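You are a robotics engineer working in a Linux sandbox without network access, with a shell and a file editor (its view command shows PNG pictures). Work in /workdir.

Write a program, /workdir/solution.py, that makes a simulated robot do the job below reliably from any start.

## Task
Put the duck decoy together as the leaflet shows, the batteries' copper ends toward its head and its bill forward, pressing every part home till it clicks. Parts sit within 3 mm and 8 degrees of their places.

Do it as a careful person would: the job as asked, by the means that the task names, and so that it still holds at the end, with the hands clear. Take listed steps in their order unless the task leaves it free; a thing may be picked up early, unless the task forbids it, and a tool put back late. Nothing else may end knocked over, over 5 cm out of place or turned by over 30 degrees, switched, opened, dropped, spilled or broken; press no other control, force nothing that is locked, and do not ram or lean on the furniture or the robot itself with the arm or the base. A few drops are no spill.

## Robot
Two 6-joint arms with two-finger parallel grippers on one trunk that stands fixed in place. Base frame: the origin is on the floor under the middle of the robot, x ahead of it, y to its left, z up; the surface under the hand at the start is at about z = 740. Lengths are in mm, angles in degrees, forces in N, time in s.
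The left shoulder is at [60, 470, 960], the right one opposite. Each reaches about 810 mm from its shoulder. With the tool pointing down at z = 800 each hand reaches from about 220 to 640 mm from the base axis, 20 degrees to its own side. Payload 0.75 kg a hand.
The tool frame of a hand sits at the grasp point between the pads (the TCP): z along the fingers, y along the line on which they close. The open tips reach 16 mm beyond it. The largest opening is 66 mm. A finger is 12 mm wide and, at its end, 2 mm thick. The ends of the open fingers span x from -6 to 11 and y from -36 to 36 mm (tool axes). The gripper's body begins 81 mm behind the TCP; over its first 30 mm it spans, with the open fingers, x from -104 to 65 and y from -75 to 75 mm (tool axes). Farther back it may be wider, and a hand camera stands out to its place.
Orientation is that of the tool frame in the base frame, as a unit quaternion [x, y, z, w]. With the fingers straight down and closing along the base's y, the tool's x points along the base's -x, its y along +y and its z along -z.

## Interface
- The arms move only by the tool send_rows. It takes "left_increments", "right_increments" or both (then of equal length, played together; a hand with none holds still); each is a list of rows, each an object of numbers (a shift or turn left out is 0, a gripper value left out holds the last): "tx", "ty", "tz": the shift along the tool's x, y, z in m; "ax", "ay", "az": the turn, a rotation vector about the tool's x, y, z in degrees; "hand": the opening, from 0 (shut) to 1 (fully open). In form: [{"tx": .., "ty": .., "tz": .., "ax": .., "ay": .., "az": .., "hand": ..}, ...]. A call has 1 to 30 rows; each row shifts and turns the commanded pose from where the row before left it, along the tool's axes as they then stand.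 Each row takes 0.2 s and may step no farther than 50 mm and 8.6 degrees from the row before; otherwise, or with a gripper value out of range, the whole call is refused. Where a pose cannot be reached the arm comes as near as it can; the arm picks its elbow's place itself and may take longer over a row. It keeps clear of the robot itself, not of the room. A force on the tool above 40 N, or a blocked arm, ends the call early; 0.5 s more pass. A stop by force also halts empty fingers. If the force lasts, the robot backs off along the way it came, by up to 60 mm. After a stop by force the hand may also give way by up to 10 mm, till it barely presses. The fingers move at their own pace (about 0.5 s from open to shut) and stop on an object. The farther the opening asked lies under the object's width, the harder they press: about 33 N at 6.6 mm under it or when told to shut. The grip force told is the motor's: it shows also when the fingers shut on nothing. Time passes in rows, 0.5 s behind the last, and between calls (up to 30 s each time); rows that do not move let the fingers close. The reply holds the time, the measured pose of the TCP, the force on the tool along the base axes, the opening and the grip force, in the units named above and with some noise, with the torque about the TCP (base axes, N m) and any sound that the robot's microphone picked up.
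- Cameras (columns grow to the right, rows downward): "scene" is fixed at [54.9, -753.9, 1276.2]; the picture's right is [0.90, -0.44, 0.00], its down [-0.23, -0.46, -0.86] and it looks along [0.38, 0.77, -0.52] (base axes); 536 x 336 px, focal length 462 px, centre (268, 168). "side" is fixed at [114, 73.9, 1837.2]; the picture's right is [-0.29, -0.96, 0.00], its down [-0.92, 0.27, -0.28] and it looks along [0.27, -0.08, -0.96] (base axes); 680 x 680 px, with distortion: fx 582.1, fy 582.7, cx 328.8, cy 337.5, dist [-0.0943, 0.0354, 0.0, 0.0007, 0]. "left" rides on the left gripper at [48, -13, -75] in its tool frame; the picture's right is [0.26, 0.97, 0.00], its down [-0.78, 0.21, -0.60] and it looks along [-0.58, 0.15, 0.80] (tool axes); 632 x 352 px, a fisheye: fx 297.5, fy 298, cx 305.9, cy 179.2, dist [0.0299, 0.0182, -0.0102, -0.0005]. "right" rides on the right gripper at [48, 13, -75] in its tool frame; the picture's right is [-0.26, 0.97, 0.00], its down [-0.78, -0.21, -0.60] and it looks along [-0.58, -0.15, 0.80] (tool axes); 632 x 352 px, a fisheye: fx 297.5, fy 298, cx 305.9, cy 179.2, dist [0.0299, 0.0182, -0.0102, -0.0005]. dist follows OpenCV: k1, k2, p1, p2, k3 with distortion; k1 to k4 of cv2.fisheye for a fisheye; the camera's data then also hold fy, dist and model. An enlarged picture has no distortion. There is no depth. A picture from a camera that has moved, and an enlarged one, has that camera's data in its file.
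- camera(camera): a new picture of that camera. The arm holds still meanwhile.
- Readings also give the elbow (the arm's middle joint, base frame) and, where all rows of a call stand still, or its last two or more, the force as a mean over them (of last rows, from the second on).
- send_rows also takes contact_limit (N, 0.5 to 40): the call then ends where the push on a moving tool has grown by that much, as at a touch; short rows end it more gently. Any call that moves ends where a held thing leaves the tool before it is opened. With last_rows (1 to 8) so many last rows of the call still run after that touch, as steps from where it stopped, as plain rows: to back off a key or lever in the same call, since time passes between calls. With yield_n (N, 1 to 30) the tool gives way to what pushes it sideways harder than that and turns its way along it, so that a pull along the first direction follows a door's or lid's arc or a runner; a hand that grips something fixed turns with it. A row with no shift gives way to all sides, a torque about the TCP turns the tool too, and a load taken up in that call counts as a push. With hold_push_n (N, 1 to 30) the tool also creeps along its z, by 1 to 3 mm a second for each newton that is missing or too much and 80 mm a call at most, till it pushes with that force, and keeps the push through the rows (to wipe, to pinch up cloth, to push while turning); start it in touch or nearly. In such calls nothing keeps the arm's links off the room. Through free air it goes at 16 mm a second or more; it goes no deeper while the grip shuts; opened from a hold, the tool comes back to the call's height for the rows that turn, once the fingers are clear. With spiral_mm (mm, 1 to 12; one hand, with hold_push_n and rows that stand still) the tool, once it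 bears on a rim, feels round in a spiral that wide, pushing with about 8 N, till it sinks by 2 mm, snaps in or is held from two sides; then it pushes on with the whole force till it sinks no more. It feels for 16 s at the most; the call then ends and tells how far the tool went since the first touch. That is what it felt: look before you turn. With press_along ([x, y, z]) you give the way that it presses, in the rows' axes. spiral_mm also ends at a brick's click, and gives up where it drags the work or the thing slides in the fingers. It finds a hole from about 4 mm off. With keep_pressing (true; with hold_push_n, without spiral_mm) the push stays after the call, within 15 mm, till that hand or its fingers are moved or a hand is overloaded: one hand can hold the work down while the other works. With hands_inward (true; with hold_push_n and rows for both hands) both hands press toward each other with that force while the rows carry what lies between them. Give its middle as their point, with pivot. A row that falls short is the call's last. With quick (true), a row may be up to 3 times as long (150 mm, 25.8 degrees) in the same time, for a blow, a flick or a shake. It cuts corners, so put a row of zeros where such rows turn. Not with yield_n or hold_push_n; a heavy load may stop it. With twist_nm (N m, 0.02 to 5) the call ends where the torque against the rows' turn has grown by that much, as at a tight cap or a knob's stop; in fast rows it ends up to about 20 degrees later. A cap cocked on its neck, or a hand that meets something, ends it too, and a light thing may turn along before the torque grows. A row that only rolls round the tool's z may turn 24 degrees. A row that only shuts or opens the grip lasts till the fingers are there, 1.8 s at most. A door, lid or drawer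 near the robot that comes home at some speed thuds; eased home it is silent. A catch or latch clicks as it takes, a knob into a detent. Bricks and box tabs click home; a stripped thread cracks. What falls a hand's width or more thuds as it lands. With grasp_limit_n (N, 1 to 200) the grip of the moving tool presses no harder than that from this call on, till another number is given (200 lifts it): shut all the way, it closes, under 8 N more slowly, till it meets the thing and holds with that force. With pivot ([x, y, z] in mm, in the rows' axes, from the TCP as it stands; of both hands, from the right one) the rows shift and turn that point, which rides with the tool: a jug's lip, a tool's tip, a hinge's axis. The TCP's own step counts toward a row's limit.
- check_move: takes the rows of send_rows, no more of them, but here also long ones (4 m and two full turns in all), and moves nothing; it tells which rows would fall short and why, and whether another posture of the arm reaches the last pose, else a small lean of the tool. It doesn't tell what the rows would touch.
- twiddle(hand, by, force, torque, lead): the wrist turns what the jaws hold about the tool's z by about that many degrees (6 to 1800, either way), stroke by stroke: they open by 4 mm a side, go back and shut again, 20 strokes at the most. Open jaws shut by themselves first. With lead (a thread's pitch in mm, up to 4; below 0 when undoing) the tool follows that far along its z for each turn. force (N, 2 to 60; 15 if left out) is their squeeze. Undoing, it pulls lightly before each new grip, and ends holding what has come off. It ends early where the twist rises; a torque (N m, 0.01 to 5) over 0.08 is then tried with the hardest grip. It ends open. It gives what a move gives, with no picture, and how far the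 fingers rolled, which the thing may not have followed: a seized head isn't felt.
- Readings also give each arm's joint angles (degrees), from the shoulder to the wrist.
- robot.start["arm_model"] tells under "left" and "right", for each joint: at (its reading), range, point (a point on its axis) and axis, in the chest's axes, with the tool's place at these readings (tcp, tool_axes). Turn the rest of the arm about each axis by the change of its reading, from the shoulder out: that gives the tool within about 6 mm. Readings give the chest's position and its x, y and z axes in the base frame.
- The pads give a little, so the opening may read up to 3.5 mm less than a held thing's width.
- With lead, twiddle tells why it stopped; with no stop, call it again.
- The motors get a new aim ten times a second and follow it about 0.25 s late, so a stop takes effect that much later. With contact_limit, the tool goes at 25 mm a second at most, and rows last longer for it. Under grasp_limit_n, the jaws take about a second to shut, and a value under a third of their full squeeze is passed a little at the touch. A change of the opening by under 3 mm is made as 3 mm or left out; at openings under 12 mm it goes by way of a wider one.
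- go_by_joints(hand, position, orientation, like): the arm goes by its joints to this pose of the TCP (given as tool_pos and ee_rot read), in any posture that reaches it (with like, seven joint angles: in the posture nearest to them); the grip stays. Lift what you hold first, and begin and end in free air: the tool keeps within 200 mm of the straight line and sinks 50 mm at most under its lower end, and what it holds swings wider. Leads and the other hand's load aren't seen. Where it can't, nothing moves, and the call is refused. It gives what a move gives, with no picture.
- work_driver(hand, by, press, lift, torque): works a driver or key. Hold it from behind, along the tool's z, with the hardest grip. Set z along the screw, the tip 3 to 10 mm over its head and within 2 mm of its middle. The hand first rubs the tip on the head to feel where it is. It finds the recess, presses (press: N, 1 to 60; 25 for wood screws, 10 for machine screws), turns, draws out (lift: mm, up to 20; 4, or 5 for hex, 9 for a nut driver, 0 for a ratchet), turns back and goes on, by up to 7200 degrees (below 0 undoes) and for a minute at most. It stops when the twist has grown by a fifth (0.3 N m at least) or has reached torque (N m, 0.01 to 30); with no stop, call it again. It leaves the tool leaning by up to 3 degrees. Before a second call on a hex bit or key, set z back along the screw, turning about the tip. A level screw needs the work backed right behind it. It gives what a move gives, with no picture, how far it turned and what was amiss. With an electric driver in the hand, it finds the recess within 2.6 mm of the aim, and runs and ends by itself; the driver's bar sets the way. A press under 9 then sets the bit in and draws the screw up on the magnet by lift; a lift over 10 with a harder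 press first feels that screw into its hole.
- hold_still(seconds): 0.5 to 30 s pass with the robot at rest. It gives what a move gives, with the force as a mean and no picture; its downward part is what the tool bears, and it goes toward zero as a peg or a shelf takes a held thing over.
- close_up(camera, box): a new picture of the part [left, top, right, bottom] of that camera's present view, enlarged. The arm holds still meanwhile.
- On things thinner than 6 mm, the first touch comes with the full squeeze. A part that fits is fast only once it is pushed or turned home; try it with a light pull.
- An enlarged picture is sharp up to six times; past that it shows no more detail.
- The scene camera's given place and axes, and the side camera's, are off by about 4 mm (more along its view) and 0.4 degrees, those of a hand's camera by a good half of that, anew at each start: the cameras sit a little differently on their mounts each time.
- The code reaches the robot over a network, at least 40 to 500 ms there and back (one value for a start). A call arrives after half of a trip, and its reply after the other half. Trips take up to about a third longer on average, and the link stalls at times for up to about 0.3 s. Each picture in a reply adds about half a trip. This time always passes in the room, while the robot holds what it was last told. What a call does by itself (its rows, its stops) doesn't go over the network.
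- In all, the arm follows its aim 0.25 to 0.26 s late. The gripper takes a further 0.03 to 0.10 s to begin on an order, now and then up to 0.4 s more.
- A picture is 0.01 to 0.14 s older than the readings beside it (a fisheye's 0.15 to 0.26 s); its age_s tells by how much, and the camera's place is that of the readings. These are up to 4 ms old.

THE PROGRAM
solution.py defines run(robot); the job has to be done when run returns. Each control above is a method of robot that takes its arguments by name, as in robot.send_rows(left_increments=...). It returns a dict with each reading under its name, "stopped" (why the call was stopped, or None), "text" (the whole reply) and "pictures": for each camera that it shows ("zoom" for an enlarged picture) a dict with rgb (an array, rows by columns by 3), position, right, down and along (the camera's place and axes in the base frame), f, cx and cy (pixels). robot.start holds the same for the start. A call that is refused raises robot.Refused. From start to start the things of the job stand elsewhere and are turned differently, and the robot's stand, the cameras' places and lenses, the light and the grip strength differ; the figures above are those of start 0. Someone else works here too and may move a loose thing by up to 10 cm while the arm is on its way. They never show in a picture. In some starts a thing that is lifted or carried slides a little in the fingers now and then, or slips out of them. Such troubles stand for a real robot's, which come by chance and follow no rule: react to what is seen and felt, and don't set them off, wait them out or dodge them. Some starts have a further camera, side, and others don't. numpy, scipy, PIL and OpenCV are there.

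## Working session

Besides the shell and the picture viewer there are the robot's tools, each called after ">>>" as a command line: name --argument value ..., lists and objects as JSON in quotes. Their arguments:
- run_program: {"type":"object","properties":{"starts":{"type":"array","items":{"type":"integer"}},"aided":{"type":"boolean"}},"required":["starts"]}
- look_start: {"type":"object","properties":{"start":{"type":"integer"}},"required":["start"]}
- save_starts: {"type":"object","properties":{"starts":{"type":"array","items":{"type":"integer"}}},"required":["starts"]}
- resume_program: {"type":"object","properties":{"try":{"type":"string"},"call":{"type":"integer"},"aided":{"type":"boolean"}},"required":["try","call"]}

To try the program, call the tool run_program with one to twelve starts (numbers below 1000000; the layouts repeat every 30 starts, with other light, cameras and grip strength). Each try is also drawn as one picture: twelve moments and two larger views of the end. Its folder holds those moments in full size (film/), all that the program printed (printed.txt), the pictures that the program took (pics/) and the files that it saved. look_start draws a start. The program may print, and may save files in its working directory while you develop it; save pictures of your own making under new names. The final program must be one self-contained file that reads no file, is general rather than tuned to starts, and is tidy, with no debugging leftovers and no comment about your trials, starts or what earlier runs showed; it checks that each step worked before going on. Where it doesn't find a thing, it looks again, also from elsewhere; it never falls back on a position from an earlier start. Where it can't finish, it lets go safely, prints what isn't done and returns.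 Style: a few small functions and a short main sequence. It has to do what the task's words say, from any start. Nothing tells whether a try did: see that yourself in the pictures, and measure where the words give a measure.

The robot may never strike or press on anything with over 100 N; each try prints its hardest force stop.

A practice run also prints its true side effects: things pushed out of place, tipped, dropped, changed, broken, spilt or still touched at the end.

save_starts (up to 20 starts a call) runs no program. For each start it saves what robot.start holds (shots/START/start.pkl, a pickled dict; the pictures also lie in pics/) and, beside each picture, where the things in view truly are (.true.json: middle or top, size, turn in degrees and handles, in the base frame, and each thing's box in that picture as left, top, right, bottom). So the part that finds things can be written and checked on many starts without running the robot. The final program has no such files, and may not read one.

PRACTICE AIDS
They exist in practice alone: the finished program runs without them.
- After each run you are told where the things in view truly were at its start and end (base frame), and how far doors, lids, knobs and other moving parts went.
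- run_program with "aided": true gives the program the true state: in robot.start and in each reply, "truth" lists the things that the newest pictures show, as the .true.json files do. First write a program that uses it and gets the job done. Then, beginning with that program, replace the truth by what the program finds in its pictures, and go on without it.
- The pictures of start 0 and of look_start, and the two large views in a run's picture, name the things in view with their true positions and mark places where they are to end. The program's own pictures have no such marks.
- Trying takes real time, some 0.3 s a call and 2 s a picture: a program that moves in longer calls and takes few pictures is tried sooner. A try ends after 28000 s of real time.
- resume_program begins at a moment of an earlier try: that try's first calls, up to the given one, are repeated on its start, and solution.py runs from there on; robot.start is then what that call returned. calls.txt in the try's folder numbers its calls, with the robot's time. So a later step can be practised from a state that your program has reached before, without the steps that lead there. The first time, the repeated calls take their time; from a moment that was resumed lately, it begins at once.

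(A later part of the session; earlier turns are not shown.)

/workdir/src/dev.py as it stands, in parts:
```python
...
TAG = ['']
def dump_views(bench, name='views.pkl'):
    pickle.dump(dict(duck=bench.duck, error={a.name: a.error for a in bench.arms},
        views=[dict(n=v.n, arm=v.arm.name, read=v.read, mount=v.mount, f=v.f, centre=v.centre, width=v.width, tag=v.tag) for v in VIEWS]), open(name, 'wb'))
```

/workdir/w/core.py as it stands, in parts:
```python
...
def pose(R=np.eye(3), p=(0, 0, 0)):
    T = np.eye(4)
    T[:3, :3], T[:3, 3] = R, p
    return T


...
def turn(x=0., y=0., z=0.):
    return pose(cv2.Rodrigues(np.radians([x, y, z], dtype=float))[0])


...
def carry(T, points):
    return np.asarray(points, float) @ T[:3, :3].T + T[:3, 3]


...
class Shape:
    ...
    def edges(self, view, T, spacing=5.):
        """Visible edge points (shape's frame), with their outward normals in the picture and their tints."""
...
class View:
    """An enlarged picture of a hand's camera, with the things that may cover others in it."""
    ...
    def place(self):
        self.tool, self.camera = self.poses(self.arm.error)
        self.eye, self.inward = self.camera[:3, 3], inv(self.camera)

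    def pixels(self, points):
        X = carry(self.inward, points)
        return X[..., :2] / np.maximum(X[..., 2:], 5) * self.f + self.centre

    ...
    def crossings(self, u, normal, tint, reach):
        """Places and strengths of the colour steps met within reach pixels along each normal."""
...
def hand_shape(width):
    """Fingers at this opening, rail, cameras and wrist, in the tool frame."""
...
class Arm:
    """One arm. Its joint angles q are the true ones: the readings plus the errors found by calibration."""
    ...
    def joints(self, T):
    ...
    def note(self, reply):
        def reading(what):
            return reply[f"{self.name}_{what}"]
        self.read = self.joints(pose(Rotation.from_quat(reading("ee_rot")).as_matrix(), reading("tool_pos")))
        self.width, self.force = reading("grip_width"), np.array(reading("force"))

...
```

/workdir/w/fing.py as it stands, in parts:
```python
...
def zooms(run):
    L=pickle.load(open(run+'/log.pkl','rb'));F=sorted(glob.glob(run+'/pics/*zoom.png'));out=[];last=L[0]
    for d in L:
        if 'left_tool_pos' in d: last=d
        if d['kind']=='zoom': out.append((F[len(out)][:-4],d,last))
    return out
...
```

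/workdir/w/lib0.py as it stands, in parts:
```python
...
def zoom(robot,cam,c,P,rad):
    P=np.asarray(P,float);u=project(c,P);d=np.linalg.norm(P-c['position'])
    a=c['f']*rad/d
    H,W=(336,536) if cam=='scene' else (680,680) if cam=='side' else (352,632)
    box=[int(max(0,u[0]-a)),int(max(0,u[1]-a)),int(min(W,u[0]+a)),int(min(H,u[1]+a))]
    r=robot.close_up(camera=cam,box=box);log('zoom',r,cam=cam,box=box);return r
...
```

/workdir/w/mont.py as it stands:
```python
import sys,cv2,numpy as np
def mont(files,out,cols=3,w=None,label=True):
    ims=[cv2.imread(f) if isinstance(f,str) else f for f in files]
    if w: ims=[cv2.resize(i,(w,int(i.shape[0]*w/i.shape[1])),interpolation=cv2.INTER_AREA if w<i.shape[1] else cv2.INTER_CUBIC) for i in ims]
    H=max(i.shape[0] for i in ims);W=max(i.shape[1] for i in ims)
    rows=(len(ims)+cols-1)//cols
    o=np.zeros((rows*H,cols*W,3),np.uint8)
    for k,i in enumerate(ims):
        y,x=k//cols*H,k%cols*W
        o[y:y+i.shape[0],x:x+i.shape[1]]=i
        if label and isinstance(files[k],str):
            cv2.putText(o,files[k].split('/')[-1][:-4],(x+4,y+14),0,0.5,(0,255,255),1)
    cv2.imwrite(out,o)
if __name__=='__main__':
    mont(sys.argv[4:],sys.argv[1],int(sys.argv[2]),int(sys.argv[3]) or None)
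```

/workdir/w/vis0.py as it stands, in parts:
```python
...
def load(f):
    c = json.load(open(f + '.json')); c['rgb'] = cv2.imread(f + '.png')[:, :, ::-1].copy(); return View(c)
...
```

>>> run_program --starts '[0]' --aided true

```text
start 0: the program ran to its end; ended at 744 s after 435 calls; force stops 0; side effects: none; picture: runs/012_start0/film.png
truly, at the start (base frame, mm): decoy battery middle [491.0, -312.0, 753.0], turned -63.0 degrees; decoy battery middle [526.0, -184.0, 753.0], turned 171.0 degrees; remote receiver middle [406.0, 260.0, 747.0], turned 93.0 degrees; battery hatch middle [474.0, 384.0, 752.0], turned 102.0 degrees; duck head middle [422.0, -176.0, 759.0], turned 92.0 degrees; decoy wing middle [316.0, 240.0, 759.0], turned 0.0 degrees; decoy wing middle [316.0, -250.0, 759.0], turned -180.0 degrees
truly, at the end (base frame, mm): decoy battery middle [491.0, -312.0, 753.0], turned -63.0 degrees; decoy battery middle [526.0, -184.0, 753.0], turned 171.0 degrees; remote receiver middle [388.0, 328.0, 747.0], turned 94.0 degrees; battery hatch middle [474.0, 384.0, 752.0], turned 102.0 degrees; duck head middle [422.0, -176.0, 759.0], turned 92.0 degrees; decoy wing middle [316.0, 240.0, 759.0], turned 0.0 degrees; decoy wing middle [316.0, -250.0, 759.0], turned -180.0 degrees; duck decoy leaflet middle [697.0, -87.0, 873.0], turned -83.0 degrees; scrap tray middle [423.0, 633.0, 755.0], turned -90.0 degrees; red fuse middle [483.0, -615.0, 762.0], turned 0.0 degrees; white fuse middle [523.0, -615.0, 762.0], turned 0.0 degrees; orange fuse middle [443.0, -615.0, 762.0], turned 0.0 degrees; blue fuse middle [563.0, -615.0, 762.0], turned 0.0 degrees; green fuse middle [403.0, -615.0, 762.0], turned 0.0 degrees
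then [ 0.2 -0.3 -0.  -0.  -0.   0.1] 3
battery hatch first [ 1.2  1.1  0.8 -0.3 -0.4 -0.2] then [-0.3 -0.2  0.4  0.   0.2 -0.1] 1
battery hatch first [ 1.7  1.7  0.5  0.1 -0.1 -0.1] then [ 1.1  0.1  1.6 -0.1 -0.4  0.2] 7
battery hatch first [ 0.5  1.9  4.   0.  -0.5 -0. ] then [-0.2  0.3  0.7 -0.1 -0.1 -0.2] 7
battery hatch first [ 0.5  1.7 -0.7  0.1  0.1 -0.1] then [ 0.2  0.3 -0.4  0.1  0.   0.1] 1
duck head first [ 1.   2.   0.7  0.3 -0.  -0.1] then [-0.3  0.9  0.7  0.1 -0.2  0. ] 7
duck head first [ 1.1  0.8 -0.   0.3  0.1  0. ] then [ 0.2 -0.6  0.8  0.1 -0.  -0. ] 7
duck head first [ 1.2  1.  -1.   0.1  0.1 -0. ] then [ 0.1 -0.2  0.3  0.3 -0.1  0. ] 7
duck head first [ 1.9  0.1 -0.1  0.1 -0.2  0.1] then [-0.   0.1  0.8 -0.  -0.1  0.1] 7
duck head first [ 2.1  0.2 -0.7 -0.  -0.4  0.2] then [-1.6  0.5 -0.   0.1  0.1 -0.2] 7
duck head first [ 3.  -0.7 -0.7 -0.4 -0.2 -0.2] then [ 0.4 -0.1  0.4 -0.2  0.1 -0.2] 5
duck head first [ 2.9 -0.1 -1.2 -0.1 -0.2  0.4] then [ 0.1 -0.3 -0.5 -0.   0.  -0.4] 6
duck head first [ 2.5 -0.1  0.7  0.1 -0.1  0. ] then [-0.3  0.1 -0.5 -0.2 -0.1  0.4] 7
decoy wing first [-0.9 -1.   1.8 -0.4  0.   0.1] then [-0.4 -0.3 -0.2  0.2 -0.  -0.4] 7
decoy wing first [ 0.3  0.2  1.1 -0.3 -0.1  0. ] then [ 0.3 -0.5  0.3 -0.2  0.1 -0.1] 7
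decoy wing first [ 0.1 -0.3  0.7 -0.3  0.   0. ] then [-0.4  0.   0.6 -0.  -0.2  0.1] 7
decoy wing first [ 1.5  0.6  1.6 -0.4 -0.3 -0. ] then [ 0.  -0.4  0.4 -0.1  0.1 -0. ] 4
decoy wing first [-0.5  0.3 -1.3 -0.1  0.   0. ] then [-0.1 -0.5  0.5 -0.  -0.1 -0. ] 7
decoy wing first [ 0.4  2.4  1.4  0.4 -0.6 -0.1] then [ 0.2 -0.6 -0.1 -0.2 -0.1 -0.2] 7
decoy wing first [ 1.2  1.3  0.4  0.1 -0.6 -0.1] then [ 0.3 -0.1  0.3 -0.1 -0.3 -0. ] 1
decoy wing first [-0.1  2.4 -0.1  0.6 -0.4  0. ] then [-0.3  0.1 -0.3  0.  -0.1  0.1] 6
block first [ 2.7 -0.5  1.1  0.3  0.1 -0.3] then [ 0.2  0.6  0.5  0.2 -0.   0.1] 7
block first [ 1.1 -0.1 -0.4 -0.4 -0.1 -0.1] then [ 1.5  1.2  4.8  0.3 -0.4 -0.2] 7
block first [ 2.6 -0.2 -1.6 -0.3 -0.3  0. ] then [-0.   0.2 -0.  -0.  -0.2  0.2] 6
block first [ 2.3 -0.9 -1.7 -0.3  0.1  0. ] then [-0.7 -0.4 -1.  -0.2  0.4  0.1] 7
block first [ 1.5 -0.7 -0.2 -0.4 -0.   0.3] then [ 0.1 -0.2  1.3  0.  -0.1 -0.2] 7
block first [ 2.   0.3 -1.7 -0.3 -0.2  0.6] then [-0.6 -0.1 -0.1 -0.2  0.1 -0.1] 3
block first [ 3.  -0.5 -2.9 -0.2 -0.   0. ] then [ 1.  -0.4  0.9  0.   0.  -0.1] 7
block first [ 2.7 -0.1 -3.1  0.1  0.2 -0.2] then [-0.   0.5  1.4  0.1 -0.2  0.2] 7
calls 435 real 367 s robot 744.1
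```

```bash
cd /workdir; head -4 runs/012_start0/printed.txt; cd w; cat > dv.py <<'EOF'
from core import *
import pickle,glob,json
np.set_printoptions(precision=2,suppress=True,linewidth=220)
START=pickle.load(open('/workdir/shots/0/start.pkl','rb'))
class R: start=START
def views(run,name='views.pkl'):
    run='/workdir/runs/'+run;D=pickle.load(open(run+'/'+name,'rb'));arms={h:Arm(R,h) for h in('left','right')};F=sorted(glob.glob(run+'/pics/*zoom.png'));out=[]
    for h in arms: arms[h].error=D['error'][h]
    for d,f in zip(D['views'],F[-len(D['views']):]):
        v=View.__new__(View);v.__dict__.update(d);v.arm=arms[d['arm']];v.covers=[];v.file=f
        v.rgb=cv2.imread(f)[:,:,::-1].copy();v.image=np.sqrt(np.float32(v.rgb)+10);v.hand=hand_shape(round(d['width']));v.place();out.append(v)
    return out,D['duck']
def draw(v,items,scale=1.,gamma=.7,crop=None,dots=True):
    im=cv2.resize((255*(v.rgb[:,:,::-1]/255)**gamma).astype(np.uint8),None,fx=scale,fy=scale,interpolation=cv2.INTER_CUBIC)
    for shape,T in items:
        X,n,tint=shape.edges(v,T)
        if not len(X): continue
        u=v.pixels(carry(T,X));at,s=v.crossings(u,n,tint,4);ok=(s*np.exp(-.5*(at/.9)**2)).max(1)>.15
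        for p,o in zip(u,ok): cv2.circle(im,tuple(((p+.5)*scale*16-8).astype(int).tolist()),16,(0,255,0) if o else (255,0,255),-1,cv2.LINE_AA,4)
    if crop: x0,y0,x1,y1=(np.array(crop)*scale).astype(int);im=im[y0:y1,x0:x1]
    return im
EOF
cat > t7.py <<'EOF'
from dv import *
L=pickle.load(open('../runs/012_start0/log.pkl','rb'))
arms={h:Arm(R,h) for h in('left','right')};cmd={};rec=[]
for d in L:
    if d['call']=='go_by_joints':
        h=d['args']['hand'];cmd[h]=pose(Rotation.from_quat(d['args']['orientation']).as_matrix(),d['args']['position'])
    if d['call']=='send_rows':
        h='left' if 'left_increments' in d['args'] else 'right';a=arms[h];c0=a.joints(cmd[h]);q0=a.read
        for r in d['args'][h+'_increments']:
            cmd[h]=cmd[h]@pose(turn(*[r.get(k,0) for k in('ax','ay','az')])[:3,:3],[1000*r.get(k,0) for k in('tx','ty','tz')])
        a.note(d);c=a.joints(cmd[h]);rec.append((h,len(d['args'][h+'_increments']),c-c0,a.read-q0,a.read-c,a.read))
pickle.dump(rec,open('rec.pkl','wb'))
for h,n,dc,dq,e,q in rec[150:186]: print(h[0],'%2d'%n,'dc',' '.join('%7.2f'%x for x in dc),' | dq',' '.join('%7.2f'%x for x in dq),' | e',' '.join('%5.2f'%x for x in e))
EOF
python3 t7.py
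```

```text
duck [422.4  -5.2 866.    0.    0.    0.8] 4.823288202285767
duck [426.1  -4.6 865.3   0.    0.    0. ] [ 0.   0.2 -0.3 -0.1 -0.6  0.5 -0.8 -0.3  0.3 -0.1 -0.1  0. ] 8 0.9152699818717295 33.222267389297485
duck [428.7  -7.  865.4   0.    0.   -0.1] [-1.  -0.1 -0.1  3.3 -2.   3.7 -1.1 -0.4  2.5 -0.2  0.4 -0. ] 15 1.871629994472715 65.92338371276855
decoy battery first [ 0.7  2.5 -1.5  0.5  0.   0. ] then [-0.7 -2.7 -2.3 -0.6  0.6 -0.2] 7
l  2 dc   -0.09   -0.08    0.57   -0.32    0.66    0.74  | dq    0.03    0.05   -0.02   -0.26    0.52    1.01  | e -0.22  1.47 -0.09  0.09 -0.48 -0.15
l  2 dc   -0.12   -0.13    0.17    0.30    0.00   -0.63  | dq   -0.02   -0.01    0.37    0.07    0.11   -0.36  | e -0.12  1.59  0.12 -0.15 -0.37  0.12
l  2 dc   -0.10   -0.12   -0.63    0.00   -0.45    0.00  | dq    0.00    0.02   -0.04    0.10    0.01    0.06  | e -0.01  1.73  0.71 -0.05  0.09  0.18
l 18 dc  -15.96  -13.95   -6.35   24.35  -15.11   79.66  | dq  -15.92  -13.66   -6.55   24.19  -15.18   79.46  | e  0.03  2.02  0.50 -0.22  0.02 -0.02
l  2 dc    0.24   -0.20    0.67    0.00    0.42   -0.00  | dq   -0.00   -0.22    0.06    0.58   -0.04   -0.46  | e -0.21  2.00 -0.11  0.37 -0.44 -0.48
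l  2 dc    0.09    0.00    0.19   -0.70    0.22    0.00  | dq    0.00   -0.08    0.05   -0.24    0.48    0.11  | e -0.30  1.92 -0.25  0.83 -0.17 -0.37
l  2 dc    0.09    1.02    0.14   -0.28   -0.50    0.00  | dq    0.16   -0.05    0.37   -1.10   -0.20    0.36  | e -0.24  0.84 -0.01  0.01  0.13 -0.02
l  2 dc   -0.21    0.15   -0.66    1.00    0.00    0.00  | dq    0.05    0.03   -0.26    1.16    0.11   -0.13  | e  0.02  0.72  0.39  0.17  0.24 -0.15
l  2 dc   -0.12    0.13   -0.00   -0.52   -0.17    0.00  | dq   -0.19   -0.09    0.07   -0.70   -0.59    0.16  | e -0.05  0.50  0.46 -0.01 -0.18  0.01
l  2 dc    0.22    0.21    0.00    0.54    0.66    0.00  | dq    0.04    0.07   -0.16    0.50    0.47    0.02  | e -0.23  0.36  0.31 -0.06 -0.37  0.03
l  2 dc    0.00    0.14    0.52   -0.32    0.00    0.00  | dq   -0.02    0.01    0.10    0.04    0.11   -0.05  | e -0.25  0.23 -0.11  0.30 -0.26 -0.02
l  8 dc    2.86   43.21  -58.44    6.31   52.78   -3.65  | dq    2.86   43.12  -57.22    6.14   52.40   -3.45  | e -0.25  0.15  1.11  0.13 -0.64  0.18
l 30 dc  -16.17  -37.06   41.82   16.23  -44.49 -231.42  | dq  -15.87  -34.76   40.55   16.01  -43.59 -231.26  | e  0.04  2.45 -0.16 -0.09  0.27  0.34
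l 10 dc   -4.98  -11.39   12.87    4.95  -13.67  -71.83  | dq   -5.20  -11.99   13.12    5.33  -13.94  -72.45  | e -0.18  1.85  0.09  0.29  0.00 -0.28
l  2 dc    0.44    0.00   -0.00   -0.62    0.44    0.61  | dq    0.25    0.02   -0.11   -0.28    0.52    0.35  | e -0.37  1.86 -0.01  0.62  0.09 -0.53
l  2 dc    0.05   -0.07    0.06   -0.15   -0.57    0.00  | dq    0.02   -0.05    0.09   -0.37   -0.46    0.11  | e -0.40  1.88  0.02  0.41  0.19 -0.42
l  2 dc    0.00   -0.00    0.00    0.39    0.37    0.00  | dq    0.06    0.03   -0.08    0.20    0.14    0.13  | e -0.34  1.90 -0.06  0.22 -0.05 -0.29
l  8 dc    0.70   42.69  -60.88    4.82   57.96   -2.90  | dq    0.76   40.95  -59.76    4.43   57.29   -2.72  | e -0.28  0.17  1.07 -0.17 -0.72 -0.11
l  2 dc    0.16    0.33   -0.32   -0.00    0.52    0.00  | dq    0.21    0.42   -0.51   -0.00    0.81    0.08  | e -0.24  0.26  0.87 -0.18 -0.42 -0.03
l 12 dc  -22.74    7.34  -12.41   29.33   11.61   49.80  | dq  -22.51    8.10  -13.65   29.22   12.41   49.62  | e -0.00  1.03 -0.37 -0.28  0.38 -0.21
l  2 dc    0.27   -1.99    1.54    0.13   -0.82    0.00  | dq    0.03   -0.09    1.44    0.12   -0.81    0.10  | e -0.25  2.93 -0.48 -0.29  0.38 -0.11
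l  2 dc    0.10   -0.41   -0.73   -0.00    0.48   -0.00  | dq    0.10   -0.13   -0.08    0.08    0.18    0.15  | e -0.24  3.21  0.17 -0.21  0.09  0.05
l  2 dc    0.00   -0.29   -0.23    0.00   -0.00    0.00  | dq   -0.01   -0.44   -0.02    0.08   -0.06    0.07  | e -0.25  3.06  0.38 -0.13  0.03  0.11
l  2 dc   -0.00    1.64   -0.21   -0.33   -0.00   -0.00  | dq    0.06   -0.08   -0.49   -0.37   -0.06   -0.23  | e -0.19  1.33  0.10 -0.17 -0.03 -0.12
l  2 dc   -0.20    0.24    0.70    0.40    0.17    0.00  | dq    0.04   -0.01    0.19    0.22    0.08    0.05  | e  0.05  1.08 -0.42 -0.35 -0.12 -0.07
l  2 dc   -0.09    0.25    0.09    0.00    0.00    0.00  | dq   -0.11    0.06    0.65    0.06    0.02    0.04  | e  0.03  0.89  0.14 -0.29 -0.10 -0.04
l  2 dc    0.00    0.19   -0.98    0.00    0.00    0.00  | dq   -0.07   -0.08   -0.46    0.13   -0.20   -0.08  | e -0.05  0.63  0.65 -0.16 -0.30 -0.12
l 30 dc   -9.39  -58.98   62.09   30.20  -50.23  161.18  | dq   -9.42  -57.37   61.07   29.86  -49.06  160.85  | e -0.08  2.23 -0.37 -0.50  0.86 -0.44
l 15 dc   -5.31    9.20   24.13   13.28  -19.80   68.57  | dq   -5.51    6.65   25.15   13.47  -20.47   68.78  | e -0.27 -0.32  0.65 -0.31  0.19 -0.23
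l  2 dc    0.54    0.56    0.52    0.16   -0.63    0.00  | dq    0.25    0.83   -0.14   -0.38   -0.12    0.55  | e -0.56 -0.06 -0.01 -0.86  0.69  0.32
l  2 dc    0.14   -1.09    0.24    0.55   -0.26   -0.65  | dq    0.15    0.03    0.02    1.03   -0.38   -1.31  | e -0.54  1.05 -0.23 -0.38  0.57 -0.34
l  2 dc    0.00   -0.29    0.22   -0.66    0.00    1.02  | dq    0.01   -0.03    0.44    0.02   -0.24    0.39  | e -0.53  1.31 -0.01  0.30  0.33 -0.96
l  2 dc    0.00   -0.26   -0.64   -0.50    0.59    0.45  | dq    0.24    0.05   -0.09   -0.67    0.14    0.96  | e -0.29  1.63  0.54  0.13 -0.13 -0.45
l  2 dc   -0.41   -0.31   -0.13    0.35    0.22   -0.70  | dq   -0.00   -0.02   -0.33   -0.40    0.02    0.20  | e  0.12  1.93  0.35 -0.63 -0.33  0.45
l  2 dc   -0.26   -0.30    0.61    0.57    0.20   -0.72  | dq   -0.39   -0.33    0.03    0.33    0.41   -0.67  | e -0.01  1.89 -0.24 -0.87 -0.12  0.49
l  2 dc    0.27    0.00    0.17    0.24   -0.45   -0.00  | dq   -0.03   -0.02    0.13    0.23    0.06   -0.23  | e -0.31  1.87 -0.27 -0.88  0.39  0.26
```

```bash
cd /workdir/w; cat > t8.py <<'EOF'
from dv import *
from mont import mont
import sys
V,D=views('012_start0')
ims=[]
for tag in sys.argv[1:]:
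    for k,v in enumerate(V):
        if v.tag==tag:
            im=draw(v,[]);cv2.putText(im,str(k),(5,30),0,1,(0,255,255),2);ims.append(im)
mont(ims,'a.png',4,400)
EOF
python3 t8.py 'decoy battery' 'duck head'
```

```text
(no output)
```

View /workdir/w/a.png

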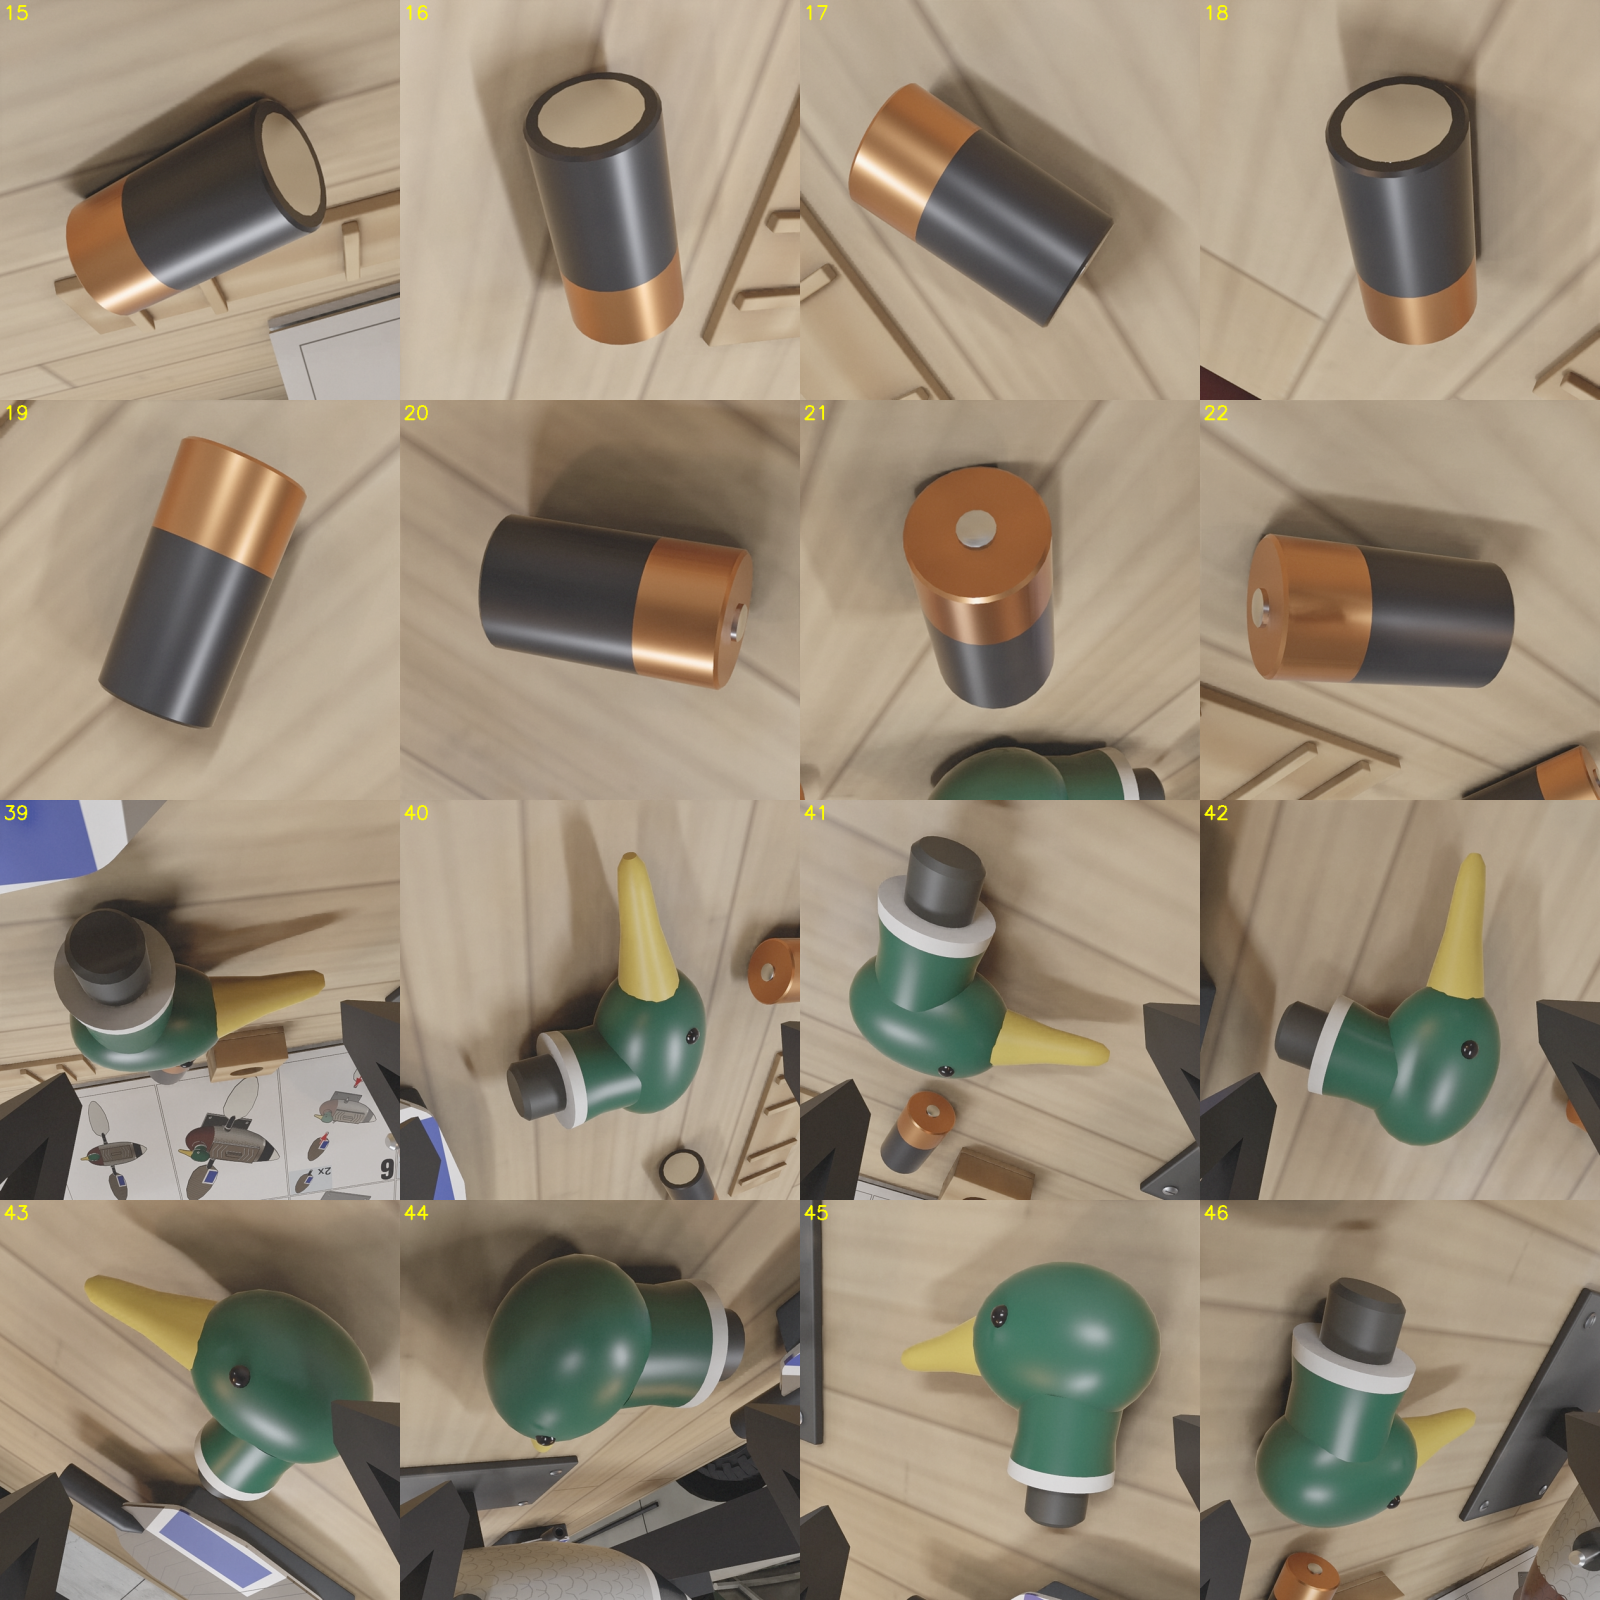

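```bash
cd /workdir/w; python3 t8.py 'battery hatch' 'decoy wing' block; python3 - <<'EOF'
import cv2
im=cv2.imread('a.png');cv2.imwrite('a.png',cv2.resize(im,None,fx=.85,fy=.85,interpolation=cv2.INTER_AREA))
EOF
ls ../runs/004_start4/pics/*zoom.png ../runs/008_start4/pics/*zoom.png | wc -l;  python3 mont.py b.png 8 200 ../runs/004_start4/pics/*zoom.png ../runs/008_start4/pics/*zoom.png
```

```text
46
```

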